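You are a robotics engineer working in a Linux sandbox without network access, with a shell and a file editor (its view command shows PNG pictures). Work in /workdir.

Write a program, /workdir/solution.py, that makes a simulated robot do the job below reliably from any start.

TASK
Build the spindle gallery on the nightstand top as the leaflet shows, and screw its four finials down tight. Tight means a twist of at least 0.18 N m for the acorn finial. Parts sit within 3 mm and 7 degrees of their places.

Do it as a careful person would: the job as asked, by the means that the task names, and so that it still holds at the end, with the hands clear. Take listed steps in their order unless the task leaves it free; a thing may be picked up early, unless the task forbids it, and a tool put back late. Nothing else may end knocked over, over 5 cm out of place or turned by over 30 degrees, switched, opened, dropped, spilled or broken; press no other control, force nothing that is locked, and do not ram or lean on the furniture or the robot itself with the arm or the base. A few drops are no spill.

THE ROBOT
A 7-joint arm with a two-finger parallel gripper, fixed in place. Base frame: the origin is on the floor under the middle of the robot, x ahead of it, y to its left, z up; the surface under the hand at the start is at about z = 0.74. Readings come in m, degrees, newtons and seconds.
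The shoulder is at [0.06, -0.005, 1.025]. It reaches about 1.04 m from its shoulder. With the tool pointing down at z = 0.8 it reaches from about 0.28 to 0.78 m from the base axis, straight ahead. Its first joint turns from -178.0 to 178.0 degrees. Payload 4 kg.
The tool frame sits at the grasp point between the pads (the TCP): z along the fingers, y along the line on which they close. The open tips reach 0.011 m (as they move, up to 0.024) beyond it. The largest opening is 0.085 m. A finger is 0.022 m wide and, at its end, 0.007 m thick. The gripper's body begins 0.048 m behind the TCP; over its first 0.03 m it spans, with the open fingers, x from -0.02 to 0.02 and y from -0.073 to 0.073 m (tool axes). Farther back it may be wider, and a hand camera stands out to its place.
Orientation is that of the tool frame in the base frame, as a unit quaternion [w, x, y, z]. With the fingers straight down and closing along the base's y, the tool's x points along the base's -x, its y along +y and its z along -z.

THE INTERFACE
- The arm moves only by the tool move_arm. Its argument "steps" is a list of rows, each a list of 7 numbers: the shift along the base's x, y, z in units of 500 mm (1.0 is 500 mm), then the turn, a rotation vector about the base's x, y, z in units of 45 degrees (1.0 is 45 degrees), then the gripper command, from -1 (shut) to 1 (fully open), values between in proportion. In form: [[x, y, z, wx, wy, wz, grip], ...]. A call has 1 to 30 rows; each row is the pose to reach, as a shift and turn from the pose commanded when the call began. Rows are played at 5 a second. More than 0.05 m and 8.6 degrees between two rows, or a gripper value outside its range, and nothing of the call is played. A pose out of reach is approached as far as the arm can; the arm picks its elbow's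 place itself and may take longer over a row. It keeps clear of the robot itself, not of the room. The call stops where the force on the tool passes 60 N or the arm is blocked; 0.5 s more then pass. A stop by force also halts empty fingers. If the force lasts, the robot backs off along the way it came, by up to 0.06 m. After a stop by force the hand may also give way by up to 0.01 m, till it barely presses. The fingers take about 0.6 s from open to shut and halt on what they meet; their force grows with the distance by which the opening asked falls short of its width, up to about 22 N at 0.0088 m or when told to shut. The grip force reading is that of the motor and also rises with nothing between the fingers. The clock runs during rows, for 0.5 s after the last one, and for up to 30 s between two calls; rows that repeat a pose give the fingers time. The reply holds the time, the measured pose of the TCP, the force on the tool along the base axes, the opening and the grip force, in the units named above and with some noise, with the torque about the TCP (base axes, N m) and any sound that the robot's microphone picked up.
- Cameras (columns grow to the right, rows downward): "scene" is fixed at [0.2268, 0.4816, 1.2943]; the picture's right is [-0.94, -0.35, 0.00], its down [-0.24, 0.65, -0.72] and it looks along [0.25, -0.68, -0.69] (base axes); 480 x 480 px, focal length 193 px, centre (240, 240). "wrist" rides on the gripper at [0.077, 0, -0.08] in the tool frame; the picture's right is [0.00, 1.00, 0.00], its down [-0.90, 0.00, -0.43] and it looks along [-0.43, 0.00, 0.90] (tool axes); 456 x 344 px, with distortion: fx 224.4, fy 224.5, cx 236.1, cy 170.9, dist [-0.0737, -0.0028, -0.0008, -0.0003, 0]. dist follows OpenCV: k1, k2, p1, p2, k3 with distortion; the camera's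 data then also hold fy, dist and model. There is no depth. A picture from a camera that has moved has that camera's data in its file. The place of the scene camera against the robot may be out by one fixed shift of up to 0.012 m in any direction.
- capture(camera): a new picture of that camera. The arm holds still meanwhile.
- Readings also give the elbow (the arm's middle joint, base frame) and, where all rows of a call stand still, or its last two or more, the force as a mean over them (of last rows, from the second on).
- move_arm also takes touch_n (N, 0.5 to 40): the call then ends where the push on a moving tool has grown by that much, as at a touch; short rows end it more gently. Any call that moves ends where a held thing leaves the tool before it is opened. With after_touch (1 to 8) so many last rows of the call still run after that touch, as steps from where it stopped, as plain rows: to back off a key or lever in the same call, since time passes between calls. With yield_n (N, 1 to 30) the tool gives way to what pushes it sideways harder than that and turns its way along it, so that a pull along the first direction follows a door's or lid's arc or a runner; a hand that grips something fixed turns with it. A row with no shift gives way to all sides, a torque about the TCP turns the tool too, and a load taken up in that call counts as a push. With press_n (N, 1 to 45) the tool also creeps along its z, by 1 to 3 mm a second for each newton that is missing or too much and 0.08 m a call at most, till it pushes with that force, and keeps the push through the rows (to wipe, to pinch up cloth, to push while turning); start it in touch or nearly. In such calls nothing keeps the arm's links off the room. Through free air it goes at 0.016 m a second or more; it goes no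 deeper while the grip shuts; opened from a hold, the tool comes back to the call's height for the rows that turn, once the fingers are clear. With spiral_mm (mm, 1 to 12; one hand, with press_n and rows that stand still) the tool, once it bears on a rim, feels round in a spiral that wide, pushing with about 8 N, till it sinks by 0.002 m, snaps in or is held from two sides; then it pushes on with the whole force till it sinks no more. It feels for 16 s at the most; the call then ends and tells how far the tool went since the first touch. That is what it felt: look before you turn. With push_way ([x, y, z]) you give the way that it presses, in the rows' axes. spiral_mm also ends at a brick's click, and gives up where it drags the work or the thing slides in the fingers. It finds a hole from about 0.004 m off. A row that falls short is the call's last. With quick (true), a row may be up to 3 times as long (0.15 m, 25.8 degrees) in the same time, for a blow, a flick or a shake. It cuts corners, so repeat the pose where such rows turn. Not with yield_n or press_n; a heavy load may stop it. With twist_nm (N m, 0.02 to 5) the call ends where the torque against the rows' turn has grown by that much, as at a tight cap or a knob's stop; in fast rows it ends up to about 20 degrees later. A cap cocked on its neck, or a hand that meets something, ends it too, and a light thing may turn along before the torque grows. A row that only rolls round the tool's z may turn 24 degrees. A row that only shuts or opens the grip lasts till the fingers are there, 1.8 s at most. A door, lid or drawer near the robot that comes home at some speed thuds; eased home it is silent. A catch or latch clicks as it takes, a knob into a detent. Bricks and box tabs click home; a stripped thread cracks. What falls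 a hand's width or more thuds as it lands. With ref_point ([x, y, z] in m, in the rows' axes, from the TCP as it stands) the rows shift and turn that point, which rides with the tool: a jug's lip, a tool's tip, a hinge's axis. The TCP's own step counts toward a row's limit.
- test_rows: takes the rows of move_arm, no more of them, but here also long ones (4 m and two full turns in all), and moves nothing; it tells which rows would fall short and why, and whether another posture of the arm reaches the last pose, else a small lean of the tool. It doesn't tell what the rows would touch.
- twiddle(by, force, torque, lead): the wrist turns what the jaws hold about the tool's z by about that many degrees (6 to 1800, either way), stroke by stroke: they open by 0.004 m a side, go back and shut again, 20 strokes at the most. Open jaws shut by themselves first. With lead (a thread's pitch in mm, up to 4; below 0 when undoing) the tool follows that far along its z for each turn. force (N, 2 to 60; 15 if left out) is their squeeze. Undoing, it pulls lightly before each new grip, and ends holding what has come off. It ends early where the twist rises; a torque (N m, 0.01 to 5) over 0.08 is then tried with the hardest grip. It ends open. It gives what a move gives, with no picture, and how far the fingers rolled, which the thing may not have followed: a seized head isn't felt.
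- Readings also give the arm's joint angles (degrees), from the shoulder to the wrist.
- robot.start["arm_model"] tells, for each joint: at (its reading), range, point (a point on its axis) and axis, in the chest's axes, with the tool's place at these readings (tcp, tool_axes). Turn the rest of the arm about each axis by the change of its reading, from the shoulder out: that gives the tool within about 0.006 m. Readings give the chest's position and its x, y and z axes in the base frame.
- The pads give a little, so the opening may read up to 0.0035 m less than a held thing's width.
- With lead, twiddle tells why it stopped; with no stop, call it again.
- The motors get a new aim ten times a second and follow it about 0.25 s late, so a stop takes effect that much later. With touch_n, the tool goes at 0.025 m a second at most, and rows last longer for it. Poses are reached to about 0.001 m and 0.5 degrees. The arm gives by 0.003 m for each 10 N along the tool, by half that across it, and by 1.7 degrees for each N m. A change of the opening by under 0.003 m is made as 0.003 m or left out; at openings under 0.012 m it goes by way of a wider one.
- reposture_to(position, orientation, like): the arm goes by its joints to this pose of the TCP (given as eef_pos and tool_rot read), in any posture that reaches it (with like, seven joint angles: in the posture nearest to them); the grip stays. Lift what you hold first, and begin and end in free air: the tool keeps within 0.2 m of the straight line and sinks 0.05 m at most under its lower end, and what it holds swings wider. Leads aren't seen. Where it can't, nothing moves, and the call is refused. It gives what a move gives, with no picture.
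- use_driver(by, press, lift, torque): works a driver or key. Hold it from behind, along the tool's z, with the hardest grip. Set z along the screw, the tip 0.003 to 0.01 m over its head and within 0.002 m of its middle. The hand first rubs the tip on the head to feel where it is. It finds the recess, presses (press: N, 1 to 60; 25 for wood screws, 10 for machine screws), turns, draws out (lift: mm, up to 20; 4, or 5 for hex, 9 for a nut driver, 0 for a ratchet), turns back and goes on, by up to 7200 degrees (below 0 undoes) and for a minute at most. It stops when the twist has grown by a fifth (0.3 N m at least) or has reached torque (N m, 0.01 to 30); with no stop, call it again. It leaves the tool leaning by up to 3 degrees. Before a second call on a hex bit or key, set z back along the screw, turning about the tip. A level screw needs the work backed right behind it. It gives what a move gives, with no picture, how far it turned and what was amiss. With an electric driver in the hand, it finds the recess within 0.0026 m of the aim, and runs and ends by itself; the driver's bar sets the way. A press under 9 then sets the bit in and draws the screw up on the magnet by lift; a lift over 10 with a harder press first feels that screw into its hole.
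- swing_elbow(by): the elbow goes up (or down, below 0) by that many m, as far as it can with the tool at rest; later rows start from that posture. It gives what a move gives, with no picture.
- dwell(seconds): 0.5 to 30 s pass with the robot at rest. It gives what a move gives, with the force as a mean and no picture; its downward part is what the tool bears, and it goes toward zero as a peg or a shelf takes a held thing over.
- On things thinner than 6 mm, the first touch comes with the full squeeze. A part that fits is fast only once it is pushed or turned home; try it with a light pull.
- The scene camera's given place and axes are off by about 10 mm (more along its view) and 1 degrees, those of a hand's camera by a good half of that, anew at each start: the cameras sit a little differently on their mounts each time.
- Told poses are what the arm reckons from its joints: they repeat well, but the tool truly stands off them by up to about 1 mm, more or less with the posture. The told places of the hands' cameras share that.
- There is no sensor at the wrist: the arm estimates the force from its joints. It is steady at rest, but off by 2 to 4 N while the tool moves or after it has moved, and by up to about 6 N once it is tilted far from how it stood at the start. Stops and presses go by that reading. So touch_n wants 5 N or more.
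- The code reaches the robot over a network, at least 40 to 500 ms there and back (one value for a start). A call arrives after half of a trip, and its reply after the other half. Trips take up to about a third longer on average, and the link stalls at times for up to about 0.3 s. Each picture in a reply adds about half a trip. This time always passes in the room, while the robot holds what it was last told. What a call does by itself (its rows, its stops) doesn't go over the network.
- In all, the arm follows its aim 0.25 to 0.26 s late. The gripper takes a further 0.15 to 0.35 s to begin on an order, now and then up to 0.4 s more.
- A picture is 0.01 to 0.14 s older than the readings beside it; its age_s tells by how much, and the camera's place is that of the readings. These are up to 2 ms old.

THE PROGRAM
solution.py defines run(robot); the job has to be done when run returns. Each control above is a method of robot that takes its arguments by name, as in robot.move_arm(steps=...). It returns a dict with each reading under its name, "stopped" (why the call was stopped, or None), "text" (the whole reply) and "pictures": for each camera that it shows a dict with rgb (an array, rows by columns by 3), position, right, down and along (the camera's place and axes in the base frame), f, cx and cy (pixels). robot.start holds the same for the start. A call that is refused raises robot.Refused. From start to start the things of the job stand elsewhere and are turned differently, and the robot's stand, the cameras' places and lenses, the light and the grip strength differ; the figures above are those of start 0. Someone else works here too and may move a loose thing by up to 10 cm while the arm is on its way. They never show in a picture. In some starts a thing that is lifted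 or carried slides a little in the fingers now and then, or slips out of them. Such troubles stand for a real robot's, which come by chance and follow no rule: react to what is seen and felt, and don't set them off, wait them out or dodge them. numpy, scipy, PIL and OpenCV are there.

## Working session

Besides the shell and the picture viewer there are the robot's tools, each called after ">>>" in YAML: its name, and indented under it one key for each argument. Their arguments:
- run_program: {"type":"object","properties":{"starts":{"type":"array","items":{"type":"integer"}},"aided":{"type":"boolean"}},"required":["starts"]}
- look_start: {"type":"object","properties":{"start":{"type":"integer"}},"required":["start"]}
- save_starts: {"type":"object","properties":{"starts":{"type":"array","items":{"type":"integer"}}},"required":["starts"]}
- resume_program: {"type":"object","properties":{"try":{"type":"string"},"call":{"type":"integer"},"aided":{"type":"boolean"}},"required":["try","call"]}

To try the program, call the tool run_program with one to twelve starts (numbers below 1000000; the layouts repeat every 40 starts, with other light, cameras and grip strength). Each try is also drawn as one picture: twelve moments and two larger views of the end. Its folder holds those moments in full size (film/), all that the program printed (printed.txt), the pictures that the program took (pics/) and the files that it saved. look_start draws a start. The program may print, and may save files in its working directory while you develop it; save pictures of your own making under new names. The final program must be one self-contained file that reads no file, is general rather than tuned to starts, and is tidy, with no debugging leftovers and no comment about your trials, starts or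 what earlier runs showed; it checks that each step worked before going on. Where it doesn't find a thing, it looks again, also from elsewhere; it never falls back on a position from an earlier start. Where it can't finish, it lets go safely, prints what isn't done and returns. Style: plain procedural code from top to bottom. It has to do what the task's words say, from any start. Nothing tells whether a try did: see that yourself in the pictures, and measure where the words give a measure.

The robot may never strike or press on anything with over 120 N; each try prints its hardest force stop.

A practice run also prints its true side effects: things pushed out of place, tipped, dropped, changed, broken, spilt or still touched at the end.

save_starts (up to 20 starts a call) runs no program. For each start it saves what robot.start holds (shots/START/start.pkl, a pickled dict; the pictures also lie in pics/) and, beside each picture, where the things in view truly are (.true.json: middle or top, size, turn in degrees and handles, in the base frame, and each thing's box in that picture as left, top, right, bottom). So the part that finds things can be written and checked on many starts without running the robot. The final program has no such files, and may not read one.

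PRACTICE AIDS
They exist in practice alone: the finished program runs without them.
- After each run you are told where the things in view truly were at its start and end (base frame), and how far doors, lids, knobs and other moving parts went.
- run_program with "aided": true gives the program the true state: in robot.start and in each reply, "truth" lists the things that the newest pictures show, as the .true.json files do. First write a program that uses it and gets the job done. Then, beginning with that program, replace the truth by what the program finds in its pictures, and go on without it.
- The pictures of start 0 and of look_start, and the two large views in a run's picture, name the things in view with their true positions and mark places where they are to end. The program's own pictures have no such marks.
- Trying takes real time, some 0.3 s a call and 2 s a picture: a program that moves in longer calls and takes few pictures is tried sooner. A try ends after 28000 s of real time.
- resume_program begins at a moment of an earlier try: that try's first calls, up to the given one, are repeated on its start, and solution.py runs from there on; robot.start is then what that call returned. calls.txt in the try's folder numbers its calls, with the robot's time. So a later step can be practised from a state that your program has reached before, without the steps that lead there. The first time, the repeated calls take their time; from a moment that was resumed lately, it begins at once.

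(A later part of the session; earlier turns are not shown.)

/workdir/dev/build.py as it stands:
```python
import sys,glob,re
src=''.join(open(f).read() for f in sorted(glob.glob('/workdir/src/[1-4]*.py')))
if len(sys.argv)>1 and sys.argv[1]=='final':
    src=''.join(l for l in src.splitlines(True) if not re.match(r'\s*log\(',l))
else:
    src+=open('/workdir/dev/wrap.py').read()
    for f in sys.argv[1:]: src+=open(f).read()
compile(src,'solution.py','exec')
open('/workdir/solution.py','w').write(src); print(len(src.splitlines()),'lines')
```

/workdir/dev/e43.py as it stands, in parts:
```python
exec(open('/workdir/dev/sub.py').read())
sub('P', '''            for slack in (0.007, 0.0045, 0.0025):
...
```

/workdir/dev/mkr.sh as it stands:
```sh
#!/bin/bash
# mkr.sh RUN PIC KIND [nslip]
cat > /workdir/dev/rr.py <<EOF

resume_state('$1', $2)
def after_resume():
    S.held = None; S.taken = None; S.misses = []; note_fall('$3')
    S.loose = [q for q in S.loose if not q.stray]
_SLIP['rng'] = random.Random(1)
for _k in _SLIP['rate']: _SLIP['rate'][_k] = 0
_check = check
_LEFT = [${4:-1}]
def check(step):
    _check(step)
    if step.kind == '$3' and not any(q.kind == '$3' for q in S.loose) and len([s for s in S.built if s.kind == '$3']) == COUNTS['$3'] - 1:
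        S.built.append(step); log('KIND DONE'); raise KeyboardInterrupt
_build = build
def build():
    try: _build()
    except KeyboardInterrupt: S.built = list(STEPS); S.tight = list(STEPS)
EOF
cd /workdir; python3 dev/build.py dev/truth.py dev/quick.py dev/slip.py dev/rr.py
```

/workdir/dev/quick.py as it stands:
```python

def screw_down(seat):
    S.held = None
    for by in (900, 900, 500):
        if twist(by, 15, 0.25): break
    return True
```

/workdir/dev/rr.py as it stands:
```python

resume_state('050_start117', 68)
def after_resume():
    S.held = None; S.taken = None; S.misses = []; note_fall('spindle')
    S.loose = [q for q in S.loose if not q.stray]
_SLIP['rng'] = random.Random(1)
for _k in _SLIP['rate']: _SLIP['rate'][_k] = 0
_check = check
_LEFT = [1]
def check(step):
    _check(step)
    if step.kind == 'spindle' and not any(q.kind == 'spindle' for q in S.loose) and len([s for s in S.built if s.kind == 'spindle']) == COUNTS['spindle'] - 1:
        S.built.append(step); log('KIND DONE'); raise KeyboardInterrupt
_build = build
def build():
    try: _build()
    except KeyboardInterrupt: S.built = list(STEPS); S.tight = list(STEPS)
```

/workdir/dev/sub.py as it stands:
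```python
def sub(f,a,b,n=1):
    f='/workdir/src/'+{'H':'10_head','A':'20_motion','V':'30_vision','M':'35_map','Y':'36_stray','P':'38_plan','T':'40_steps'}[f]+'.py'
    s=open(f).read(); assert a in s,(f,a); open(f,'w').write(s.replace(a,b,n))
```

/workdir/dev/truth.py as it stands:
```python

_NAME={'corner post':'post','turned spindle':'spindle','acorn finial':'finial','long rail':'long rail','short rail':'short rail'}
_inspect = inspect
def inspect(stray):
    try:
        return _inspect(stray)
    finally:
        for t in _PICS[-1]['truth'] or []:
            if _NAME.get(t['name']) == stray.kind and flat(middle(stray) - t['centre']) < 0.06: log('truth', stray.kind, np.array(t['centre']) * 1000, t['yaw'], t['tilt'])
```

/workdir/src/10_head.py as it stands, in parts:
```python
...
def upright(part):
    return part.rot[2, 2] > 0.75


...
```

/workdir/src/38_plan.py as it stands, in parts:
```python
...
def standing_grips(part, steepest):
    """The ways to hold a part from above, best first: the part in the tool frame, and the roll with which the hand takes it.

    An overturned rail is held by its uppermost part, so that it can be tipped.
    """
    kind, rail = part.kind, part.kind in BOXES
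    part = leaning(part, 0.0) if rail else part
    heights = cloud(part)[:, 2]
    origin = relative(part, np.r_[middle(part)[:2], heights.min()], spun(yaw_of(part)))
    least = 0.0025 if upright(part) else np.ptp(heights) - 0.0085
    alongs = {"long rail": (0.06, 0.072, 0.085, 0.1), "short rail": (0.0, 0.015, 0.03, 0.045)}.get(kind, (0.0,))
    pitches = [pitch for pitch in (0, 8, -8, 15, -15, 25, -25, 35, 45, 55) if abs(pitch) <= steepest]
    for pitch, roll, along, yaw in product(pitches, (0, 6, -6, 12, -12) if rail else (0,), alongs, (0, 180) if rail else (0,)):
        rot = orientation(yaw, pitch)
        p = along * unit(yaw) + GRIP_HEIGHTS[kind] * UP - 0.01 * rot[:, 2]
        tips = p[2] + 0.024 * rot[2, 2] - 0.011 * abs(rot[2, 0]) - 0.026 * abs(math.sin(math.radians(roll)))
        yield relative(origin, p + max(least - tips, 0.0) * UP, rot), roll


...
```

>>> resume_program:
  try: "050_start114"
  call: 108
  aided: true

```text
start 114: the program ran to its end; ended at 403 s after 103 calls; force stops 0; side effects: none; picture: runs/054_start114/film.png
truly, at the start (base frame, m): nightstand top middle [0.351, 0.56, 0.787], turned -30.0 degrees; corner post middle [0.573, 0.4, 0.765], turned 12.0 degrees; corner post middle [0.517, 0.269, 0.765], turned 86.0 degrees; corner post middle [0.579, 0.203, 0.765], turned 178.0 degrees; corner post middle [0.369, 0.226, 0.765], turned -179.0 degrees; turned spindle middle [0.018, 0.682, 0.783], turned -45.0 degrees; turned spindle middle [0.049, 0.651, 0.783], turned -45.0 degrees; turned spindle middle [0.081, 0.619, 0.783], turned -45.0 degrees; turned spindle middle [0.049, 0.714, 0.783], turned -45.0 degrees; turned spindle middle [0.081, 0.682, 0.783], turned -45.0 degrees; turned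 spindle middle [0.113, 0.651, 0.783], turned -45.0 degrees; turned spindle middle [0.081, 0.746, 0.783], turned -45.0 degrees; turned spindle middle [0.113, 0.714, 0.783], turned -45.0 degrees; turned spindle middle [0.145, 0.682, 0.783], turned -45.0 degrees; long rail middle [-0.023, 0.639, 0.748], turned 133.0 degrees; short rail middle [0.469, 0.369, 0.748], turned 47.0 degrees
truly, at the end (base frame, m): nightstand top middle [0.351, 0.56, 0.787], turned -30.0 degrees; corner post middle [0.198, 0.565, 0.783], turned 160.0 degrees; corner post middle [0.504, 0.555, 0.783], turned 70.0 degrees; corner post middle [0.432, 0.43, 0.783], turned 98.0 degrees; corner post middle [0.271, 0.691, 0.783], turned -114.0 degrees; turned spindle middle [0.018, 0.682, 0.783], turned -45.0 degrees; turned spindle middle [0.049, 0.651, 0.783], turned -45.0 degrees; turned spindle middle [0.081, 0.619, 0.783], turned -45.0 degrees; turned spindle middle [0.049, 0.714, 0.783], turned -45.0 degrees; turned spindle middle [0.081, 0.682, 0.783], turned -45.0 degrees; turned spindle middle [0.113, 0.651, 0.783], turned -45.0 degrees; turned spindle middle [0.081, 0.746, 0.783], turned -45.0 degrees; turned spindle middle [0.113, 0.714, 0.783], turned -45.0 degrees; turned spindle middle [0.145, 0.682, 0.783], turned -45.0 degrees; long rail middle [-0.023, 0.639, 0.748], turned 133.0 degrees; short rail middle [0.469, 0.369, 0.748], turned 47.0 degrees
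Trouble: no post is to be found.
20 built; 1 troubles; [c103 p20] END 402.9 cpu 7.39
```

```bash
cd /workdir && grep -v "probe\|sight\|height\|twiddle\|straighten" runs/054_start114/log.txt | cut -c1-150 | head -50;  dev/mkr.sh 050_start117 68 "spindle"
```

```text
[c1 p0] STEP post (-0.135 -0.072) 0 214.4
[c10 p1] gripped post 0.0177 220 0 0.0356 0.0216 [ 0.5  -0.54 -0.11] [ 0.65 37.79  0.79  2.21 -0.    0.  ] 227.1
[c11 p2] in hand [-0.13  0.46 -0.  ] [-0.04 -0.   44.89] [242.44 242.97]
[c16 p3] in hand [-0.07 -0.01  0.  ] [-0.16  0.46 44.89] [243.43 243.17]
[c26 p3] seated [ 0.13 -0.03  0.07] stopped in row 15: TOUCH (-0.7 -0.1 2.2)
[c32 p3] STEP post (0.135 -0.072) 0 273.2
[c32 p3] TROUBLE no post is to be found 
[c32 p3] STEP post (0.135 -0.072) 1 273.2
[c52 p13] leaflet 0.871
[c52 p13] found post [507.91 359.96 781.02] 0.601  stray
[c52 p13] truth post [507. 361. 781.] -148.0 4
[c52 p13] survey {'post': 0, 'spindle': 0, 'long rail': 0, 'short rail': 0, 'finial': 0}
[c60 p16] inspect post [507.91 359.16 781.02] 60 0.602  3
[c60 p16] truth post [507. 361. 781.] -148.0 4
[c70 p16] gripped post 0.0416 340 0 0.0356 0.0216 [ 0.77  0.06 -0.8 ] [ 0.57 38.72  0.8   1.28 -0.    0.  ] 335.2
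[c71 p17] in hand [-0.09  0.54 -0.  ] [-0.63 -0.   44.2 ] [242.47 245.01]
[c76 p17] put down post None [ 0.22  0.04 -0.18] [ 0.62 32.22  0.78 -2.22 -0.    0.  ] 0.0295 stopped in row 13: TOUCH
[c84 p18] gripped post 0.0296 0 0 0.0356 0.0213 [-0.11  0.56  0.7 ] [ 0.62 32.17  0.79 -2.17 -0.    0.  ] 357.8
[c85 p19] in hand [-0.03  0.32  0.  ] [-0.18 -0.   45.69] [242.38 241.97]
[c89 p20] in hand [ 0.19 -0.03  0.  ] [-0.21  0.32 45.69] [243.06 242.01]
[c96 p20] seated [ 0.28  0.42 -0.2 ] stopped in row 14: TOUCH (-0.6 -1.8 3.6)
[c102 p20] KIND DONE
[c103 p20] END 402.9 cpu 7.39
1863 lines
```

>>> resume_program:
  try: "050_start117"
  call: 355
  aided: true

```text
start 117: the program ran to its end; ended at 1267 s after 310 calls; force stops 0; side effects: none; picture: runs/055_start117/film.png
truly, at the start (base frame, m): nightstand top middle [0.282, 0.508, 0.787], turned -37.0 degrees; corner post middle [0.623, 0.294, 0.765], turned -131.0 degrees; corner post middle [0.542, 0.107, 0.765], turned 88.0 degrees; corner post middle [0.447, 0.125, 0.765], turned -108.0 degrees; corner post middle [0.441, 0.313, 0.765], turned -151.0 degrees; turned spindle middle [-0.018, 0.647, 0.783], turned -45.0 degrees; turned spindle middle [0.014, 0.615, 0.783], turned -45.0 degrees; turned spindle middle [0.046, 0.583, 0.783], turned -45.0 degrees; turned spindle middle [0.014, 0.679, 0.783], turned -45.0 degrees; turned spindle middle [0.046, 0.647, 0.783], turned -45.0 degrees; turned spindle middle [0.078, 0.615, 0.783], turned -45.0 degrees; turned spindle middle [0.046, 0.711, 0.783], turned -45.0 degrees; turned spindle middle [0.078, 0.679, 0.783], turned -45.0 degrees; turned spindle middle [0.109, 0.647, 0.783], turned -45.0 degrees; long rail middle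 [0.172, 0.382, 0.748], turned -48.0 degrees; short rail middle [0.715, 0.348, 0.748], turned -77.0 degrees
truly, at the end (base frame, m): nightstand top middle [0.282, 0.508, 0.787], turned -37.0 degrees; corner post middle [0.131, 0.531, 0.783], turned 26.0 degrees; corner post middle [0.217, 0.647, 0.783], turned 166.0 degrees; corner post middle [0.346, 0.368, 0.783], turned 146.0 degrees; corner post middle [0.433, 0.484, 0.783], turned 169.0 degrees; turned spindle middle [0.361, 0.538, 0.783], turned -46.0 degrees; turned spindle middle [0.289, 0.592, 0.783], turned -46.0 degrees; turned spindle middle [0.375, 0.407, 0.783], turned -172.0 degrees; turned spindle middle [0.188, 0.608, 0.783], turned -55.0 degrees; turned spindle middle [0.325, 0.565, 0.783], turned -46.0 degrees; turned spindle middle [0.253, 0.619, 0.783], turned -27.0 degrees; turned spindle middle [0.159, 0.57, 0.783], turned -49.0 degrees; turned spindle middle [0.397, 0.511, 0.783], turned -29.0 degrees; turned spindle middle [0.403, 0.446, 0.783], turned -79.0 degrees; long rail middle [0.172, 0.382, 0.748], turned -48.0 degrees; short rail middle [0.715, 0.348, 0.748], turned -77.0 degrees
Trouble: no spindle is to be found.
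20 built; 1 troubles; [c310 p55] END 1267.3 cpu 56
```

```bash
cd /workdir && grep -v "probe\|sight\|height\|twiddle\|straighten" runs/055_start117/log.txt | cut -c1-150 | head -50
```

```text
[c1 p0] STEP spindle (0.045 0.072) 0 661.5
[c8 p1] gripped spindle 0.0112 50 0 0.027 0.0128 [-0.3   0.3   0.11] [ 0.65 96.88  0.81 -1.94 -0.    0.  ] 671.2
[c26 p3] STEP spindle (0.09 0.072) 0 704.5
[c38 p4] gripped spindle 0.0111 40 0 0.027 0.0128 [-0.24  0.03  0.  ] [ 0.68 88.52  0.81 -3.59 -0.    0.  ] 719.1
[c56 p6] STEP spindle (-0.135 0.024) 0 752.9
[c68 p7] gripped spindle 0.0112 50 0 0.027 0.0128 [ 0.98 -0.46 -0.08] [ 0.68 93.87  0.81  1.07 -0.    0.  ] 768.0
[c86 p9] STEP spindle (-0.135 -0.024) 0 799.2
[c92 p10] gripped spindle 0.0222 50 0 0.027 0.0128 [0.3  0.07 0.43] [ 0.71 91.15  0.81  3.78 -0.    0.  ] 808.3
[c110 p12] STEP spindle (0.135 0.024) 0 838.6
[c110 p12] TROUBLE no spindle is to be found 
[c110 p12] STEP spindle (0.135 0.024) 1 838.6
[c130 p22] leaflet 0.821
[c130 p22] found spindle [298.88 679.78 746.53] 0.582 lying stray
[c130 p22] truth spindle [299. 679. 746.] 55 90
[c130 p22] truth spindle [110. 647. 783.] -47 0
[c130 p22] survey {'post': 0, 'spindle': 1, 'long rail': 0, 'short rail': 0, 'finial': 0}
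[c150 p32] leaflet 0.806
[c164 p38] found spindle [298.58 679.28 746.53] 0.695 lying stray
[c164 p38] found spindle [108.88 648.58 789.53] 0.454  stray
[c164 p38] truth spindle [299. 679. 746.] 55 90
[c164 p38] truth spindle [110. 647. 783.] -47 0
[c164 p38] survey {'post': 0, 'spindle': 0, 'long rail': 0, 'short rail': 0, 'finial': 0}
[c171 p41] inspect spindle [110.88 647.78 789.53] 161.9 0.462  3
[c171 p41] truth spindle [110. 647. 783.] -47 0
[c179 p41] gripped spindle 0.0353 280 0 0.027 0.0128 [-0.33 -0.5  -0.01] [ 0.65 85.5   0.81 -3.59 -0.    0.  ] 965.2
[c197 p43] put down spindle (-0.045 -0.045) [-0.27 -0.26  6.38] [ 0.58 91.39  0.81  3.67 -0.    0.  ] 0.0222 None
[c215 p44] gripped spindle 0.0222 50 0 0.027 0.0128 [-0.33  0.03  0.21] [ 0.58 91.38  0.81  3.7  -0.    0.  ] 1031.3
[c233 p46] STEP spindle (0.135 -0.024) 0 1063.7
[c237 p48] inspect spindle [299.38 679.28 746.53] 144.7 0.722 lying 2
[c237 p48] truth spindle [299. 679. 746.] 55 90
[c241 p48] ground [ 0.49  0.09 -0.84] stopped in row 14: TOUCH (-2.3 -1.7 1.9)
[c243 p48] gripped spindle 0.00407 0 0 0.0773 0.0632 [-0.21  0.19 -0.38] [  0.71  70.87   0.76 158.84 -15.     0.  ] 1115.7
[c249 p48] put down spindle None [ 0.35  0.46 -1.24] [  0.53  36.52   0.76  13.2  -15.     0.  ] 0.0318 stopped in row 14: TOUCH
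[c258 p51] inspect spindle [482.18 309.28 746.53] -36.5 0.708 lying 3
[c258 p51] truth spindle [482. 309. 746.] -125.0 90
[c262 p51] ground [ 0.29 -0.04 -0.94] stopped in row 10: TOUCH (-0.7 -3.1 0.1)
[c264 p51] gripped spindle 0.0356 0 0 0.027 0.0128 [-0.71  0.26 -0.37] [  0.53  34.53   0.77 -71.06 -40.     0.  ] 1168.2
[c278 p52] put down spindle (-0.045 -0.045) [-0.43  0.95  1.98] [  0.57  93.09   0.8  -58.01  50.     0.  ] 0.0162 stopped in row 19: TOUCH
[c294 p53] gripped spindle 0.0222 50 0 0.027 0.0128 [-0.04 -0.03 -0.67] [ 0.58 91.36  0.81  3.53 -0.    0.  ] 1234.8
[c309 p55] KIND DONE
[c310 p55] END 1267.3 cpu 56
```

```bash
cd /workdir && python3 - <<'E'
exec(open('/workdir/dev/sub.py').read())
sub('P','''        tips = p[2] + 0.024 * rot[2, 2] - 0.011 * abs(rot[2, 0]) - 0.026 * abs(math.sin(math.radians(roll)))
''','''        tips = p[2] + 0.024 * rot[2, 2] - 0.011 * abs(rot[2, 0]) - 0.026 * abs(math.sin(math.radians(roll))) * upright(part)
''')
E
python3 dev/build.py final && python3 dev/lint.py 130; rm -rf dev/src_v7; cp -r src dev/src_v7; python3 dev/build.py dev/truth.py dev/quick.py dev/slip.py
```

```text
1710 lines
unused top ['run']
dups []
S only stored set()
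1846 lines
```

>>> run_program:
  starts: [123,124,125,126,127,128,129,130,131,132,133,134]
  aided: true

```text
start 123: the program ran to its end; ended at 5165 s after 1959 calls; force stops 0; side effects: none; picture: runs/056_start123/film.png
truly, at the start (base frame, m): nightstand top middle [0.295, 0.553, 0.787], turned -42.0 degrees; corner post middle [0.422, 0.262, 0.765], turned 44.0 degrees; corner post middle [0.594, 0.457, 0.765], turned 145.0 degrees; corner post middle [0.511, 0.186, 0.765], turned 25.0 degrees; corner post middle [0.385, 0.313, 0.765], turned -179.0 degrees; turned spindle middle [0.017, 0.682, 0.783], turned -45.0 degrees; turned spindle middle [0.049, 0.651, 0.783], turned -45.0 degrees; turned spindle middle [0.081, 0.619, 0.783], turned -45.0 degrees; turned spindle middle [0.049, 0.714, 0.783], turned -45.0 degrees; turned spindle middle [0.081, 0.682, 0.783], turned -45.0 degrees; turned spindle middle [0.113, 0.651, 0.783], turned -45.0 degrees; turned spindle middle [0.081, 0.746, 0.783], turned -45.0 degrees; turned spindle middle [0.113, 0.714, 0.783], turned -45.0 degrees; turned spindle middle [0.145, 0.682, 0.783], turned -45.0 degrees; long rail middle [0.22, 0.433, 0.748], turned -45.0 degrees; short rail middle [0.498, 0.568, 0.748], turned 118.0 degrees
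truly, at the end (base frame, m): nightstand top middle [0.294, 0.528, 0.787], turned -45.0 degrees; corner post middle [0.147, 0.573, 0.783], turned -79.0 degrees; corner post middle [0.249, 0.675, 0.783], turned -140.0 degrees; turned spindle middle [0.313, 0.611, 0.783], turned -53.0 degrees; turned spindle middle [0.281, 0.643, 0.783], turned -33.0 degrees; turned spindle middle [0.215, 0.641, 0.783], turned 160.0 degrees; turned spindle middle [0.377, 0.548, 0.783], turned -64.0 degrees; turned spindle middle [0.345, 0.58, 0.783], turned -45.0 degrees; turned spindle middle [0.181, 0.607, 0.783], turned -57.0 degrees; turned spindle middle [0.408, 0.516, 0.783], turned -35.0 degrees; long rail middle [0.345, 0.58, 0.816], turned 135.0 degrees; short rail middle [0.39, 0.433, 0.816], turned 46.0 degrees; short rail middle [0.198, 0.624, 0.816], turned 45.0 degrees; acorn finial middle [0.249, 0.675, 0.839], turned 118.0 degrees; acorn finial middle [0.44, 0.484, 0.839], turned 162.0 degrees; acorn finial middle [0.147, 0.573, 0.839], turned 177.0 degrees
Trouble: a post slipped out of the fingers.
Trouble: a post slipped out of the fingers.
Trouble: a post is not in its place.
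Trouble: a spindle slipped out of the fingers.
Trouble: a spindle slipped out of the fingers.
Trouble: the grip missed a spindle.
Trouble: a long rail slipped out of the fingers.
Trouble: a long rail is not in its place.
Trouble: a spindle no longer stands in its hole.
Trouble: the grip missed a spindle.
Trouble: the grip missed a spindle.
Trouble: a short rail slipped out of the fingers.
Trouble: a short rail slipped out of the fingers.
Trouble: a short rail is not in its place.
Trouble: a finial slipped out of the fingers.
20 built; 19 troubles; [c1959 p404] END 5165.1 cpu 318.4

start 124: the program ran to its end; ended at 3208 s after 1453 calls; force stops 0; side effects: gal spindle2 on the floor; picture: runs/056_start124/film.png
truly, at the start (base frame, m): nightstand top middle [0.302, 0.498, 0.787], turned -48.0 degrees; corner post middle [0.585, 0.425, 0.765], turned 6.0 degrees; corner post middle [0.612, 0.062, 0.765], turned -151.0 degrees; corner post middle [0.48, 0.503, 0.765], turned -69.0 degrees; corner post middle [0.513, 0.245, 0.765], turned 129.0 degrees; turned spindle middle [-0.018, 0.647, 0.783], turned -45.0 degrees; turned spindle middle [0.014, 0.615, 0.783], turned -45.0 degrees; turned spindle middle [0.046, 0.583, 0.783], turned -45.0 degrees; turned spindle middle [0.014, 0.679, 0.783], turned -45.0 degrees; turned spindle middle [0.046, 0.647, 0.783], turned -45.0 degrees; turned spindle middle [0.078, 0.615, 0.783], turned -45.0 degrees; turned spindle middle [0.046, 0.711, 0.783], turned -45.0 degrees; turned spindle middle [0.078, 0.679, 0.783], turned -45.0 degrees; turned spindle middle [0.11, 0.647, 0.783], turned -45.0 degrees; long rail middle [0.168, 0.403, 0.748], turned 132.0 degrees; short rail middle [0.624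, 0.163, 0.748], turned -150.0 degrees
truly, at the end (base frame, m): nightstand top middle [0.302, 0.498, 0.787], turned -48.0 degrees; corner post middle [0.158, 0.55, 0.783], turned 137.0 degrees; corner post middle [0.265, 0.646, 0.783], turned -80.0 degrees; corner post middle [0.446, 0.446, 0.783], turned -124.0 degrees; corner post middle [0.339, 0.349, 0.783], turned 44.0 degrees; turned spindle middle [0.385, 0.512, 0.783], turned -57.0 degrees; turned spindle middle [0.41, 0.413, 0.783], turned 97.0 degrees; turned spindle middle [0.23, 0.614, 0.783], turned -68.0 degrees; turned spindle middle [0.326, 0.579, 0.783], turned -57.0 degrees; turned spindle middle [0.296, 0.613, 0.783], turned -39.0 degrees; turned spindle middle [0.194, 0.582, 0.783], turned -66.0 degrees; turned spindle middle [0.416, 0.479, 0.783], turned -39.0 degrees; turned spindle middle [0.356, 0.546, 0.783], turned -59.0 degrees; long rail middle [0.168, 0.403, 0.748], turned 132.0 degrees; short rail middle [0.624, 0.163, 0.748], turned -150.0 degrees; short rail middle [0.458, 0.342, 0.748], turned -113.0 degrees
Trouble: a post slipped out of the fingers.
Trouble: a post slipped out of the fingers.
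Trouble: a spindle slipped out of the fingers.
Trouble: the grip missed a spindle.
Trouble: no spindle is to be found.
Trouble: no spindle is to be found.
Trouble: no spindle is to be found.
Trouble: no spindle is to be found.
Trouble: no spindle is to be found.
Trouble: no spindle is to be found.
Trouble: no spindle is to be found.
Trouble: no spindle is to be found.
Trouble: no spindle is to be found.
Trouble: no spindle is to be found.
Stopped: a spindle could not be put in its place.
Not done: the spindle at (0.135, -0.024) on the top.
Not done: the long rail at (0.0, 0.072) on the top.
Not done: the short rail at (-0.135, 0.0) on the top.
Not done: the short rail at (0.135, 0.0) on the top.
Not done: the finial at (-0.135, 0.072) on the top.
Not done: the finial at (0.135, 0.072) on the top.
Not done: the finial at (-0.135, -0.072) on the top.
Not done: the finial at (0.135, -0.072) on the top.
12 built; 16 troubles; [c1453 p537] END 3207.7 cpu 235.4

start 125: the program ran to its end; ended at 3434 s after 1241 calls; force stops 0; side effects: none; picture: runs/056_start125/film.png
truly, at the start (base frame, m): nightstand top middle [0.43, 0.506, 0.787], turned -40.0 degrees; corner post middle [0.467, 0.243, 0.765], turned 173.0 degrees; corner post middle [0.873, 0.336, 0.765], turned 161.0 degrees; corner post middle [0.674, 0.421, 0.765], turned 134.0 degrees; corner post middle [0.616, 0.177, 0.765], turned 109.0 degrees; turned spindle middle [0.124, 0.647, 0.783], turned -45.0 degrees; turned spindle middle [0.156, 0.615, 0.783], turned -45.0 degrees; turned spindle middle [0.187, 0.583, 0.783], turned -45.0 degrees; turned spindle middle [0.156, 0.679, 0.783], turned -45.0 degrees; turned spindle middle [0.187, 0.647, 0.783], turned -45.0 degrees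; turned spindle middle [0.219, 0.615, 0.783], turned -45.0 degrees; turned spindle middle [0.187, 0.711, 0.783], turned -45.0 degrees; turned spindle middle [0.219, 0.679, 0.783], turned -45.0 degrees; long rail middle [0.321, 0.403, 0.748], turned 132.0 degrees; short rail middle [0.58, 0.355, 0.748], turned 41.0 degrees; short rail middle [0.559, 0.246, 0.748], turned 52.0 degrees
truly, at the end (base frame, m): nightstand top middle [0.44, 0.485, 0.787], turned -39.0 degrees; corner post middle [0.291, 0.515, 0.783], turned -71.0 degrees; corner post middle [0.499, 0.343, 0.783], turned 15.0 degrees; corner post middle [0.382, 0.627, 0.783], turned -177.0 degrees; turned spindle middle [0.486, 0.541, 0.783], turned -39.0 degrees; turned spindle middle [0.416, 0.598, 0.783], turned -30.0 degrees; turned spindle middle [0.351, 0.59, 0.783], turned -59.0 degrees; turned spindle middle [0.451, 0.569, 0.783], turned -40.0 degrees; turned spindle middle [0.321, 0.552, 0.783], turned -60.0 degrees; long rail middle [0.486, 0.541, 0.816], turned 141.0 degrees; short rail middle [0.545, 0.399, 0.816], turned 51.0 degrees; short rail middle [0.336, 0.571, 0.816], turned 51.0 degrees; acorn finial middle [0.29, 0.515, 0.839], turned -65.0 degrees; acorn finial middle [0.499, 0.344, 0.84], turned -73.0 degrees; acorn finial middle [0.59, 0.455, 0.839], turned 24.0 degrees; acorn finial middle [0.382, 0.626, 0.839], turned 168.0 degrees
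Trouble: a post slipped out of the fingers.
Trouble: a post is not in its place.
Trouble: a post slipped out of the fingers.
Trouble: a post is not in its place.
Trouble: a post slipped out of the fingers.
Trouble: the nightstand top does not show where it was.
Trouble: a spindle slipped out of the fingers.
Trouble: a long rail slipped out of the fingers.
20 built; 11 troubles; [c1241 p202] END 3434.2 cpu 124.8

start 126: the program ran to its end; ended at 2264 s after 1123 calls; force stops 0; side effects: gal spindle2 on the floor; picture: runs/056_start126/film.png
truly, at the start (base frame, m): nightstand top middle [0.433, 0.54, 0.787], turned 145.0 degrees; corner post middle [0.58, 0.109, 0.765], turned 27.0 degrees; corner post middle [0.478, 0.257, 0.765], turned -107.0 degrees; corner post middle [0.76, 0.349, 0.765], turned 109.0 degrees; corner post middle [0.534, 0.17, 0.765], turned -30.0 degrees; turned spindle middle [0.123, 0.647, 0.783], turned -45.0 degrees; turned spindle middle [0.155, 0.615, 0.783], turned -45.0 degrees; turned spindle middle [0.187, 0.583, 0.783], turned -45.0 degrees; turned spindle middle [0.155, 0.679, 0.783], turned -45.0 degrees; turned spindle middle [0.187, 0.647, 0.783], turned -45.0 degrees; turned spindle middle [0.219, 0.615, 0.783], turned -45.0 degrees; turned spindle middle [0.187, 0.711, 0.783], turned -45.0 degrees; turned spindle middle [0.219, 0.679, 0.783], turned -45.0 degrees; long rail middle [0.255, 0.447, 0.748], turned -45.0 degrees; short rail middle [0.615, 0.398, 0.748], turned 58.0 degrees; short rail middle [0.68, 0.357, 0.748], turned 57.0 degrees
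truly, at the end (base frame, m): nightstand top middle [0.433, 0.541, 0.787], turned 145.0 degrees; corner post middle [0.281, 0.56, 0.783], turned -59.0 degrees; corner post middle [0.585, 0.522, 0.783], turned 83.0 degrees; corner post middle [0.502, 0.404, 0.783], turned -131.0 degrees; turned spindle middle [0.428, 0.456, 0.783], turned -116.0 degrees; turned spindle middle [0.309, 0.599, 0.783], turned -129.0 degrees; turned spindle middle [0.319, 0.534, 0.783], turned -26.0 degrees; turned spindle middle [0.392, 0.482, 0.783], turned -36.0 degrees; turned spindle middle [0.465, 0.43, 0.783], turned -127.0 degrees; turned spindle middle [0.557, 0.482, 0.783], turned -75.0 degrees; turned spindle middle [0.529, 0.443, 0.783], turned -86.0 degrees; turned spindle middle [0.355, 0.508, 0.783], turned -36.0 degrees; long rail middle [0.255, 0.447, 0.748], turned -44.0 degrees; short rail middle [0.615, 0.398, 0.748], turned 58.0 degrees; short rail middle [0.68, 0.357, 0.748], turned 57.0 degrees; acorn finial middle [0.723, 0.215, 0.755], turned 86.0 degrees
Trouble: a post slipped out of the fingers.
Trouble: a post is not in its place.
Trouble: a post slipped out of the fingers.
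Trouble: a post is not in its place.
Trouble: a spindle slipped out of the fingers.
Trouble: a spindle slipped out of the fingers.
Trouble: a spindle is not in its place.
Trouble: the grip missed a spindle.
Trouble: row 1 steps farther than a row can; nothing moved.
Trouble: the nightstand top does not show where it was.
Trouble: the nightstand top does not show where it was.
Trouble: the nightstand top does not show where it was.
Trouble: the nightstand top does not show where it was.
Trouble: the nightstand top does not show where it was.
Trouble: the nightstand top does not show where it was.
Trouble: the nightstand top does not show where it was.
Trouble: a spindle slipped out of the fingers.
Trouble: no spindle is to be found.
Stopped: a spindle could not be put in its place.
Not done: the spindle at (0.135, -0.024) on the top.
Not done: the long rail at (0.0, 0.072) on the top.
Not done: the short rail at (-0.135, 0.0) on the top.
Not done: the short rail at (0.135, 0.0) on the top.
Not done: the finial at (-0.135, 0.072) on the top.
Not done: the finial at (0.135, 0.072) on the top.
Not done: the finial at (-0.135, -0.072) on the top.
Not done: the finial at (0.135, -0.072) on the top.
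12 built; 26 troubles; [c1122 p306] END 2263.5 cpu 169.7

start 127: the program ran to its end; ended at 5008 s after 2070 calls; force stops 0; side effects: gal back on the floor; picture: runs/056_start127/film.png
truly, at the start (base frame, m): nightstand top middle [0.477, 0.173, 0.787], turned -90.0 degrees; corner post middle [0.543, -0.129, 0.765], turned -107.0 degrees; corner post middle [0.622, -0.3, 0.765], turned -60.0 degrees; corner post middle [0.487, -0.209, 0.765], turned 131.0 degrees; corner post middle [0.346, -0.257, 0.765], turned 105.0 degrees; turned spindle middle [0.395, 0.47, 0.783], turned -90.0 degrees; turned spindle middle [0.395, 0.425, 0.783], turned -90.0 degrees; turned spindle middle [0.395, 0.38, 0.783], turned -90.0 degrees; turned spindle middle [0.44, 0.47, 0.783], turned -90.0 degrees; turned spindle middle [0.44, 0.425, 0.783], turned -90.0 degrees; turned spindle middle [0.44, 0.38, 0.783], turned -90.0 degrees; turned spindle middle [0.485, 0.47, 0.783], turned -90.0 degrees; turned spindle middle [0.485, 0.425, 0.783], turned -90.0 degrees; turned spindle middle [0.485, 0.38, 0.783], turned -90.0 degrees; long rail middle [0.334, 0.219, 0.748], turned -87.0 degrees; short rail middle [0.516, -0.059, 0.748], turned -1.0 degrees
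truly, at the end (base frame, m): nightstand top middle [0.466, 0.154, 0.787], turned -90.0 degrees; corner post middle [0.538, 0.019, 0.783], turned -138.0 degrees; corner post middle [0.394, 0.289, 0.783], turned 96.0 degrees; corner post middle [0.394, 0.018, 0.783], turned 4.0 degrees; corner post middle [0.538, 0.289, 0.783], turned -173.0 degrees; turned spindle middle [0.538, 0.109, 0.783], turned -99.0 degrees; turned spindle middle [0.538, 0.199, 0.783], turned -99.0 degrees; turned spindle middle [0.538, 0.244, 0.783], turned -89.0 degrees; turned spindle middle [0.49, 0.289, 0.783], turned -110.0 degrees; turned spindle middle [0.538, 0.154, 0.783], turned -106.0 degrees; turned spindle middle [0.442, 0.019, 0.783], turned 137.0 degrees; turned spindle middle [0.442, 0.289, 0.783], turned -99.0 degrees; turned spindle middle [0.538, 0.064, 0.783], turned -89.0 degrees; turned spindle middle [0.49, 0.019, 0.783], turned -65.0 degrees; long rail middle [0.037, 0.316, 0.008], turned -166.0 degrees; short rail middle [0.516, -0.059, 0.748], turned -1.0 degrees
Trouble: a post slipped out of the fingers.
Trouble: a spindle slipped out of the fingers.
Trouble: something is in the way at a spindle.
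Trouble: something is in the way at a spindle.
Trouble: something is in the way at a spindle.
Trouble: the grip missed a spindle.
Trouble: the grip missed a spindle.
Trouble: a spindle slipped out of the fingers.
Trouble: the grip missed a spindle.
Trouble: a long rail slipped out of the fingers.
Trouble: no long rail is to be found.
Trouble: no long rail is to be found.
Trouble: no long rail is to be found.
Trouble: no long rail is to be found.
Trouble: no long rail is to be found.
Trouble: no long rail is to be found.
Trouble: no long rail is to be found.
Trouble: no long rail is to be found.
Trouble: no long rail is to be found.
Stopped: a long rail could not be put in its place.
Not done: the long rail at (0.0, 0.072) on the top.
Not done: the short rail at (-0.135, 0.0) on the top.
Not done: the short rail at (0.135, 0.0) on the top.
Not done: the finial at (-0.135, 0.072) on the top.
Not done: the finial at (0.135, 0.072) on the top.
Not done: the finial at (-0.135, -0.072) on the top.
Not done: the finial at (0.135, -0.072) on the top.
13 built; 21 troubles; [c2070 p723] END 5007.8 cpu 448.9

start 128: the program ran to its end; ended at 3669 s after 1265 calls; force stops 0; side effects: none; picture: runs/056_start128/film.png
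truly, at the start (base frame, m): nightstand top middle [0.602, 0.136, 0.787], turned 86.0 degrees; corner post middle [0.537, -0.131, 0.765], turned 125.0 degrees; corner post middle [0.532, -0.367, 0.765], turned -38.0 degrees; corner post middle [0.457, -0.141, 0.765], turned -12.0 degrees; corner post middle [0.611, -0.193, 0.765], turned -42.0 degrees; turned spindle middle [0.495, 0.47, 0.783], turned -90.0 degrees; turned spindle middle [0.495, 0.425, 0.783], turned -90.0 degrees; turned spindle middle [0.495, 0.38, 0.783], turned -90.0 degrees; turned spindle middle [0.54, 0.47, 0.783], turned -90.0 degrees; turned spindle middle [0.54, 0.425, 0.783], turned -90.0 degrees; turned spindle middle [0.54, 0.38, 0.783], turned -90.0 degrees; turned spindle middle [0.585, 0.47, 0.783], turned -90.0 degrees; turned spindle middle [0.585, 0.425, 0.783], turned -90.0 degrees; turned spindle middle [0.585, 0.38, 0.783], turned -90.0 degrees; long rail middle [0.45, 0.039, 0.748], turned -87.0 degrees; short rail middle [0.727, -0.187, 0.748], turned 158.0 degrees
truly, at the end (base frame, m): nightstand top middle [0.602, 0.135, 0.787], turned 85.0 degrees; corner post middle [0.685, 0.263, 0.783], turned -168.0 degrees; corner post middle [0.663, -0.005, 0.783], turned -56.0 degrees; corner post middle [0.542, 0.275, 0.783], turned 105.0 degrees; turned spindle middle [0.637, 0.268, 0.783], turned 160.0 degrees; turned spindle middle [0.567, 0.002, 0.783], turned -136.0 degrees; turned spindle middle [0.59, 0.271, 0.783], turned -107.0 degrees; turned spindle middle [0.615, -0.002, 0.783], turned -140.0 degrees; long rail middle [0.531, 0.141, 0.816], turned -95.0 degrees; short rail middle [0.591, 0.0, 0.816], turned 175.0 degrees; short rail middle [0.613, 0.269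, 0.816], turned 175.0 degrees; acorn finial middle [0.541, 0.275, 0.839], turned 119.0 degrees; acorn finial middle [0.663, -0.006, 0.839], turned -126.0 degrees; acorn finial middle [0.685, 0.263, 0.839], turned 100.0 degrees; acorn finial middle [0.519, 0.006, 0.839], turned 171.0 degrees
Trouble: a post slipped out of the fingers.
Trouble: a post slipped out of the fingers.
Trouble: a spindle slipped out of the fingers.
Trouble: a spindle is not where it seemed to be.
Trouble: the arm was stopped on its way.
Trouble: a long rail slipped out of the fingers.
Trouble: a short rail slipped out of the fingers.
Trouble: a finial slipped out of the fingers.
20 built; 9 troubles; [c1265 p211] END 3668.6 cpu 127.7

start 129: the program ran to its end; ended at 3843 s after 1446 calls; force stops 0; side effects: none; picture: runs/056_start129/film.png
truly, at the start (base frame, m): nightstand top middle [0.479, 0.21, 0.787], turned -97.0 degrees; corner post middle [0.403, -0.321, 0.765], turned -31.0 degrees; corner post middle [0.355, -0.186, 0.765], turned 169.0 degrees; corner post middle [0.501, 0.015, 0.765], turned 99.0 degrees; corner post middle [0.372, -0.143, 0.765], turned 171.0 degrees; turned spindle middle [0.345, 0.52, 0.783], turned -90.0 degrees; turned spindle middle [0.345, 0.475, 0.783], turned -90.0 degrees; turned spindle middle [0.345, 0.43, 0.783], turned -90.0 degrees; turned spindle middle [0.39, 0.52, 0.783], turned -90.0 degrees; turned spindle middle [0.39, 0.475, 0.783], turned -90.0 degrees; turned spindle middle [0.39, 0.43, 0.783], turned -90.0 degrees; turned spindle middle [0.435, 0.52, 0.783], turned -90.0 degrees; turned spindle middle [0.435, 0.475, 0.783], turned -90.0 degrees; turned spindle middle [0.435, 0.43, 0.783], turned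 -90.0 degrees; long rail middle [0.303, 0.242, 0.748], turned 101.0 degrees; short rail middle [0.353, 0.0, 0.748], turned -4.0 degrees
truly, at the end (base frame, m): nightstand top middle [0.476, 0.212, 0.787], turned -98.0 degrees; corner post middle [0.422, 0.356, 0.783], turned 137.0 degrees; corner post middle [0.386, 0.088, 0.783], turned 75.0 degrees; corner post middle [0.529, 0.069, 0.783], turned 37.0 degrees; turned spindle middle [0.47, 0.349, 0.783], turned -96.0 degrees; turned spindle middle [0.518, 0.343, 0.783], turned -106.0 degrees; long rail middle [0.548, 0.203, 0.816], turned 82.0 degrees; short rail middle [0.458, 0.078, 0.816], turned -8.0 degrees; short rail middle [0.494, 0.346, 0.816], turned -7.0 degrees; acorn finial middle [0.387, 0.088, 0.839], turned 118.0 degrees; acorn finial middle [0.53, 0.069, 0.839], turned -21.0 degrees; acorn finial middle [0.565, 0.337, 0.839], turned 29.0 degrees; acorn finial middle [0.422, 0.356, 0.839], turned 137.0 degrees; leaflet middle [0.751, 0.291, 0.873], turned -90.0 degrees
Trouble: a post slipped out of the fingers.
Trouble: a spindle slipped out of the fingers.
Trouble: a spindle is not in its place.
Trouble: a spindle slipped out of the fingers.
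Trouble: a long rail slipped out of the fingers.
Trouble: a short rail slipped out of the fingers.
20 built; 8 troubles; [c1446 p221] END 3843.4 cpu 129.7

start 130: the program ran to its end; ended at 3672 s after 1361 calls; force stops 0; side effects: none; picture: runs/056_start130/film.png
truly, at the start (base frame, m): nightstand top middle [0.484, 0.146, 0.787], turned -91.0 degrees; corner post middle [0.449, -0.039, 0.765], turned 164.0 degrees; corner post middle [0.321, 0.099, 0.765], turned -43.0 degrees; corner post middle [0.603, -0.165, 0.765], turned 18.0 degrees; corner post middle [0.389, -0.046, 0.765], turned -141.0 degrees; turned spindle middle [0.395, 0.47, 0.783], turned -90.0 degrees; turned spindle middle [0.395, 0.425, 0.783], turned -90.0 degrees; turned spindle middle [0.395, 0.38, 0.783], turned -90.0 degrees; turned spindle middle [0.44, 0.47, 0.783], turned -90.0 degrees; turned spindle middle [0.44, 0.425, 0.783], turned -90.0 degrees; turned spindle middle [0.44, 0.38, 0.783], turned -90.0 degrees; turned spindle middle [0.485, 0.47, 0.783], turned -90.0 degrees; turned spindle middle [0.485, 0.425, 0.783], turned -90.0 degrees; turned spindle middle [0.485, 0.38, 0.783], turned -90.0 degrees; long rail middle [0.362, 0.15, 0.748], turned -90.0 degrees; short rail middle [0.511, -0.089, 0.748], turned -180.0 degrees
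truly, at the end (base frame, m): nightstand top middle [0.485, 0.147, 0.787], turned -91.0 degrees; corner post middle [0.555, 0.012, 0.783], turned 177.0 degrees; corner post middle [0.411, 0.013, 0.783], turned 4.0 degrees; corner post middle [0.415, 0.284, 0.783], turned 166.0 degrees; corner post middle [0.559, 0.282, 0.783], turned -96.0 degrees; turned spindle middle [0.463, 0.283, 0.783], turned -100.0 degrees; turned spindle middle [0.511, 0.282, 0.783], turned -102.0 degrees; long rail middle [0.557, 0.147, 0.816], turned -91.0 degrees; short rail middle [0.487, 0.283, 0.816], turned -1.0 degrees; short rail middle [0.483, 0.013, 0.816], turned -1.0 degrees; acorn finial middle [0.415, 0.284, 0.839], turned -92.0 degrees; acorn finial middle [0.411, 0.014, 0.839], turned 103.0 degrees; acorn finial middle [0.555, 0.011, 0.839], turned 121.0 degrees; acorn finial middle [0.559, 0.281, 0.839], turned -85.0 degrees; leaflet middle [0.805, 0.175, 0.873], turned -77.0 degrees
Trouble: a post slipped out of the fingers.
Trouble: a post slipped out of the fingers.
Trouble: a post is not in its place.
Trouble: a spindle slipped out of the fingers.
Trouble: a spindle is not in its place.
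Trouble: a spindle slipped out of the fingers.
Trouble: a long rail slipped out of the fingers.
Trouble: a long rail is not in its place.
Trouble: the grip missed a finial.
Trouble: a finial slipped out of the fingers.
20 built; 12 troubles; [c1361 p242] END 3671.7 cpu 144.1

start 131: the program ran to its end; ended at 6580 s after 2583 calls; force stops 0; side effects: none; picture: runs/056_start131/film.png
truly, at the start (base frame, m): nightstand top middle [0.489, 0.084, 0.787], turned -97.0 degrees; corner post middle [0.31, -0.351, 0.765], turned -148.0 degrees; corner post middle [0.599, -0.232, 0.765], turned -39.0 degrees; corner post middle [0.479, -0.424, 0.765], turned 42.0 degrees; corner post middle [0.432, -0.289, 0.765], turned 115.0 degrees; turned spindle middle [0.345, 0.42, 0.783], turned -90.0 degrees; turned spindle middle [0.345, 0.375, 0.783], turned -90.0 degrees; turned spindle middle [0.345, 0.33, 0.783], turned -90.0 degrees; turned spindle middle [0.39, 0.42, 0.783], turned -90.0 degrees; turned spindle middle [0.39, 0.375, 0.783], turned -90.0 degrees; turned spindle middle [0.39, 0.33, 0.783], turned -90.0 degrees; turned spindle middle [0.435, 0.42, 0.783], turned -90.0 degrees; turned spindle middle [0.435, 0.375, 0.783], turned -90.0 degrees; turned spindle middle [0.435, 0.33, 0.783], turned -90.0 degrees; long rail middle [0.327, 0.14, 0.748], turned -83.0 degrees; short rail middle [0.43, -0.117, 0.748], turned -4.0 degrees
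truly, at the end (base frame, m): nightstand top middle [0.488, 0.085, 0.787], turned -98.0 degrees; corner post middle [0.435, 0.227, 0.783], turned 141.0 degrees; corner post middle [0.399, -0.04, 0.783], turned -73.0 degrees; corner post middle [0.542, -0.059, 0.783], turned 89.0 degrees; turned spindle middle [0.53, 0.215, 0.783], turned -82.0 degrees; turned spindle middle [0.483, 0.221, 0.783], turned -113.0 degrees; long rail middle [0.56, 0.075, 0.816], turned 82.0 degrees; short rail middle [0.507, 0.218, 0.816], turned -7.0 degrees; short rail middle [0.471, -0.05, 0.816], turned -8.0 degrees; acorn finial middle [0.435, 0.228, 0.839], turned 1.0 degrees; acorn finial middle [0.578, 0.209, 0.839], turned 158.0 degrees; acorn finial middle [0.399, -0.04, 0.839], turned 178.0 degrees; acorn finial middle [0.542, -0.059, 0.839], turned -124.0 degrees; leaflet middle [0.768, 0.165, 0.873], turned -88.0 degrees
Trouble: a post slipped out of the fingers.
Trouble: a post slipped out of the fingers.
Trouble: a spindle slipped out of the fingers.
Trouble: a spindle slipped out of the fingers.
Trouble: a long rail slipped out of the fingers.
Trouble: a long rail is not in its place.
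Trouble: something is in the way at a long rail.
Trouble: a spindle no longer stands in its hole.
Trouble: the grip missed a spindle.
Trouble: the grip missed a spindle.
Trouble: the grip missed a spindle.
Trouble: the grip missed a spindle.
Trouble: a short rail slipped out of the fingers.
Trouble: a finial slipped out of the fingers.
Trouble: a finial slipped out of the fingers.
Trouble: a finial is not in its place.
20 built; 20 troubles; [c2583 p484] END 6580.3 cpu 559.4

start 132: the program ran to its end; ended at 3700 s after 1338 calls; force stops 0; side effects: none; picture: runs/056_start132/film.png
truly, at the start (base frame, m): nightstand top middle [0.336, 0.509, 0.787], turned 150.0 degrees; corner post middle [0.346, 0.227, 0.765], turned -132.0 degrees; corner post middle [0.682, 0.339, 0.765], turned -106.0 degrees; corner post middle [0.733, 0.273, 0.765], turned -42.0 degrees; corner post middle [0.422, 0.245, 0.765], turned 111.0 degrees; turned spindle middle [0.018, 0.612, 0.783], turned -45.0 degrees; turned spindle middle [0.049, 0.58, 0.783], turned -45.0 degrees; turned spindle middle [0.081, 0.548, 0.783], turned -45.0 degrees; turned spindle middle [0.049, 0.643, 0.783], turned -45.0 degrees; turned spindle middle [0.081, 0.612, 0.783], turned -45.0 degrees; turned spindle middle [0.113, 0.58, 0.783], turned -45.0 degrees; turned spindle middle [0.081, 0.675, 0.783], turned -45.0 degrees; turned spindle middle [0.113, 0.643, 0.783], turned -45.0 degrees; turned spindle middle [0.145, 0.612, 0.783], turned -45.0 degrees; long rail middle [0.222, 0.379, 0.748], turned -44.0 degrees; short rail middle [0.526, 0.377, 0.748], turned 28.0 degrees
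truly, at the end (base frame, m): nightstand top middle [0.336, 0.509, 0.787], turned 149.0 degrees; corner post middle [0.256, 0.64, 0.783], turned -162.0 degrees; corner post middle [0.488, 0.503, 0.783], turned -53.0 degrees; turned spindle middle [0.44, 0.42, 0.783], turned -90.0 degrees; turned spindle middle [0.464, 0.461, 0.783], turned -81.0 degrees; long rail middle [0.299, 0.447, 0.816], turned -31.0 degrees; short rail middle [0.452, 0.441, 0.816], turned -120.0 degrees; short rail middle [0.22, 0.578, 0.816], turned -120.0 degrees; acorn finial middle [0.415, 0.379, 0.839], turned 95.0 degrees; acorn finial middle [0.183, 0.516, 0.839], turned -69.0 degrees; acorn finial middle [0.256, 0.64, 0.84], turned -155.0 degrees; acorn finial middle [0.489, 0.503, 0.839], turned -39.0 degrees
Trouble: a post slipped out of the fingers.
Trouble: a post is not in its place.
Trouble: a post slipped out of the fingers.
Trouble: a spindle slipped out of the fingers.
Trouble: a long rail slipped out of the fingers.
Trouble: a long rail is not in its place.
Trouble: a short rail slipped out of the fingers.
Trouble: a finial slipped out of the fingers.
Trouble: a finial slipped out of the fingers.
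Trouble: a finial is not in its place.
20 built; 11 troubles; [c1338 p223] END 3699.8 cpu 140.3

start 133: the program ran to its end; ended at 3230 s after 1221 calls; force stops 0; side effects: none; picture: runs/056_start133/film.png
truly, at the start (base frame, m): nightstand top middle [0.479, 0.173, 0.787], turned -105.0 degrees; corner post middle [0.394, -0.119, 0.765], turned 13.0 degrees; corner post middle [0.441, -0.051, 0.765], turned -173.0 degrees; corner post middle [0.549, -0.297, 0.765], turned -11.0 degrees; corner post middle [0.303, -0.3, 0.765], turned -44.0 degrees; turned spindle middle [0.345, 0.52, 0.783], turned -90.0 degrees; turned spindle middle [0.345, 0.475, 0.783], turned -90.0 degrees; turned spindle middle [0.345, 0.43, 0.783], turned -90.0 degrees; turned spindle middle [0.39, 0.52, 0.783], turned -90.0 degrees; turned spindle middle [0.39, 0.475, 0.783], turned -90.0 degrees; turned spindle middle [0.39, 0.43, 0.783], turned -90.0 degrees; turned spindle middle [0.435, 0.52, 0.783], turned -90.0 degrees; turned spindle middle [0.435, 0.475, 0.783], turned -90.0 degrees; turned spindle middle [0.435, 0.43, 0.783], turned -90.0 degrees; long rail middle [0.289, 0.205, 0.748], turned -89.0 degrees; short rail middle [0.627, -0.098, 0.748], turned -7.0 degrees
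truly, at the end (base frame, m): nightstand top middle [0.477, 0.172, 0.787], turned -106.0 degrees; corner post middle [0.371, 0.061, 0.783], turned -115.0 degrees; corner post middle [0.443, 0.322, 0.783], turned 119.0 degrees; turned spindle middle [0.49, 0.309, 0.783], turned -105.0 degrees; turned spindle middle [0.536, 0.296, 0.783], turned -105.0 degrees; long rail middle [0.546, 0.153, 0.816], turned -106.0 degrees; short rail middle [0.513, 0.303, 0.816], turned -16.0 degrees; short rail middle [0.44, 0.042, 0.816], turned -15.0 degrees; acorn finial middle [0.371, 0.062, 0.839], turned -141.0 degrees; acorn finial middle [0.582, 0.283, 0.839], turned 168.0 degrees; acorn finial middle [0.444, 0.322, 0.839], turned 46.0 degrees; acorn finial middle [0.51, 0.023, 0.839], turned -126.0 degrees; leaflet middle [0.778, 0.235, 0.873], turned -81.0 degrees
Trouble: a post slipped out of the fingers.
Trouble: a spindle slipped out of the fingers.
Trouble: a spindle is not in its place.
Trouble: a spindle slipped out of the fingers.
Trouble: a long rail slipped out of the fingers.
Trouble: a finial slipped out of the fingers.
Trouble: a finial slipped out of the fingers.
20 built; 10 troubles; [c1221 p200] END 3229.9 cpu 106.8

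start 134: the program ran to its end; ended at 5336 s after 2154 calls; force stops 0; side effects: none; picture: runs/056_start134/film.png
truly, at the start (base frame, m): nightstand top middle [0.525, 0.216, 0.787], turned -82.0 degrees; corner post middle [0.405, -0.251, 0.765], turned -21.0 degrees; corner post middle [0.37, -0.189, 0.765], turned 144.0 degrees; corner post middle [0.712, -0.164, 0.765], turned 13.0 degrees; corner post middle [0.611, -0.012, 0.765], turned 20.0 degrees; turned spindle middle [0.395, 0.43, 0.783], turned -90.0 degrees; turned spindle middle [0.44, 0.475, 0.783], turned -90.0 degrees; turned spindle middle [0.44, 0.43, 0.783], turned -90.0 degrees; turned spindle middle [0.485, 0.52, 0.783], turned -90.0 degrees; turned spindle middle [0.485, 0.475, 0.783], turned -90.0 degrees; turned spindle middle [0.485, 0.43, 0.783], turned -90.0 degrees; long rail middle [0.353, 0.25, 0.748], turned 103.0 degrees; short rail middle [0.456, -0.008, 0.748], turned 9.0 degrees; short rail middle [0.491, -0.098, 0.748], turned 16.0 degrees; acorn finial middle [0.32, -0.025, 0.755], turned -43.0 degrees; acorn finial middle [0.479, -0.236, 0.755], turned 41.0 degrees
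truly, at the end (base frame, m): nightstand top middle [0.526, 0.214, 0.787], turned -82.0 degrees; corner post middle [0.615, 0.09, 0.783], turned -28.0 degrees; corner post middle [0.579, 0.357, 0.783], turned -141.0 degrees; corner post middle [0.472, 0.07, 0.783], turned -60.0 degrees; corner post middle [0.437, 0.338, 0.783], turned 158.0 degrees; turned spindle middle [0.532, 0.352, 0.783], turned -97.0 degrees; turned spindle middle [0.597, 0.224, 0.783], turned -88.0 degrees; turned spindle middle [0.585, 0.313, 0.783], turned -80.0 degrees; turned spindle middle [0.567, 0.084, 0.783], turned 83.0 degrees; turned spindle middle [0.609, 0.135, 0.783], turned -84.0 degrees; turned spindle middle [0.591, 0.268, 0.783], turned -92.0 degrees; turned spindle middle [0.52, 0.077, 0.783], turned -132.0 degrees; turned spindle middle [0.484, 0.345, 0.783], turned -29.0 degrees; turned spindle middle [0.603, 0.179, 0.783], turned -92.0 degrees; long rail middle [0.606, 0.225, 0.822], turned 101.0 degrees; short rail middle [0.535, -0.015, 0.748], turned 0.0 degrees
Trouble: a post slipped out of the fingers.
Trouble: a spindle slipped out of the fingers.
Trouble: a spindle is not in its place.
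Trouble: a long rail slipped out of the fingers.
Trouble: a long rail slipped out of the fingers.
Trouble: a short rail slipped out of the fingers.
Trouble: a spindle no longer stands in its hole.
Trouble: the grip missed a spindle.
Trouble: the grip missed a spindle.
Trouble: a spindle is not where it seemed to be.
Trouble: a short rail does not go down to its seat.
Trouble: a short rail does not go down to its seat.
Trouble: a short rail does not go down to its seat.
Trouble: a short rail does not go down to its seat.
Trouble: a short rail does not go down to its seat.
Trouble: the grip missed a short rail.
Trouble: a short rail does not go down to its seat.
Trouble: a short rail slipped out of the fingers.
Stopped: a short rail could not be put in its place.
Not done: the short rail at (-0.135, 0.0) on the top.
Not done: the short rail at (0.135, 0.0) on the top.
Not done: the finial at (-0.135, 0.072) on the top.
Not done: the finial at (0.135, 0.072) on the top.
Not done: the finial at (-0.135, -0.072) on the top.
Not done: the finial at (0.135, -0.072) on the top.
14 built; 20 troubles; [c2154 p362] END 5336.2 cpu 222.5
```

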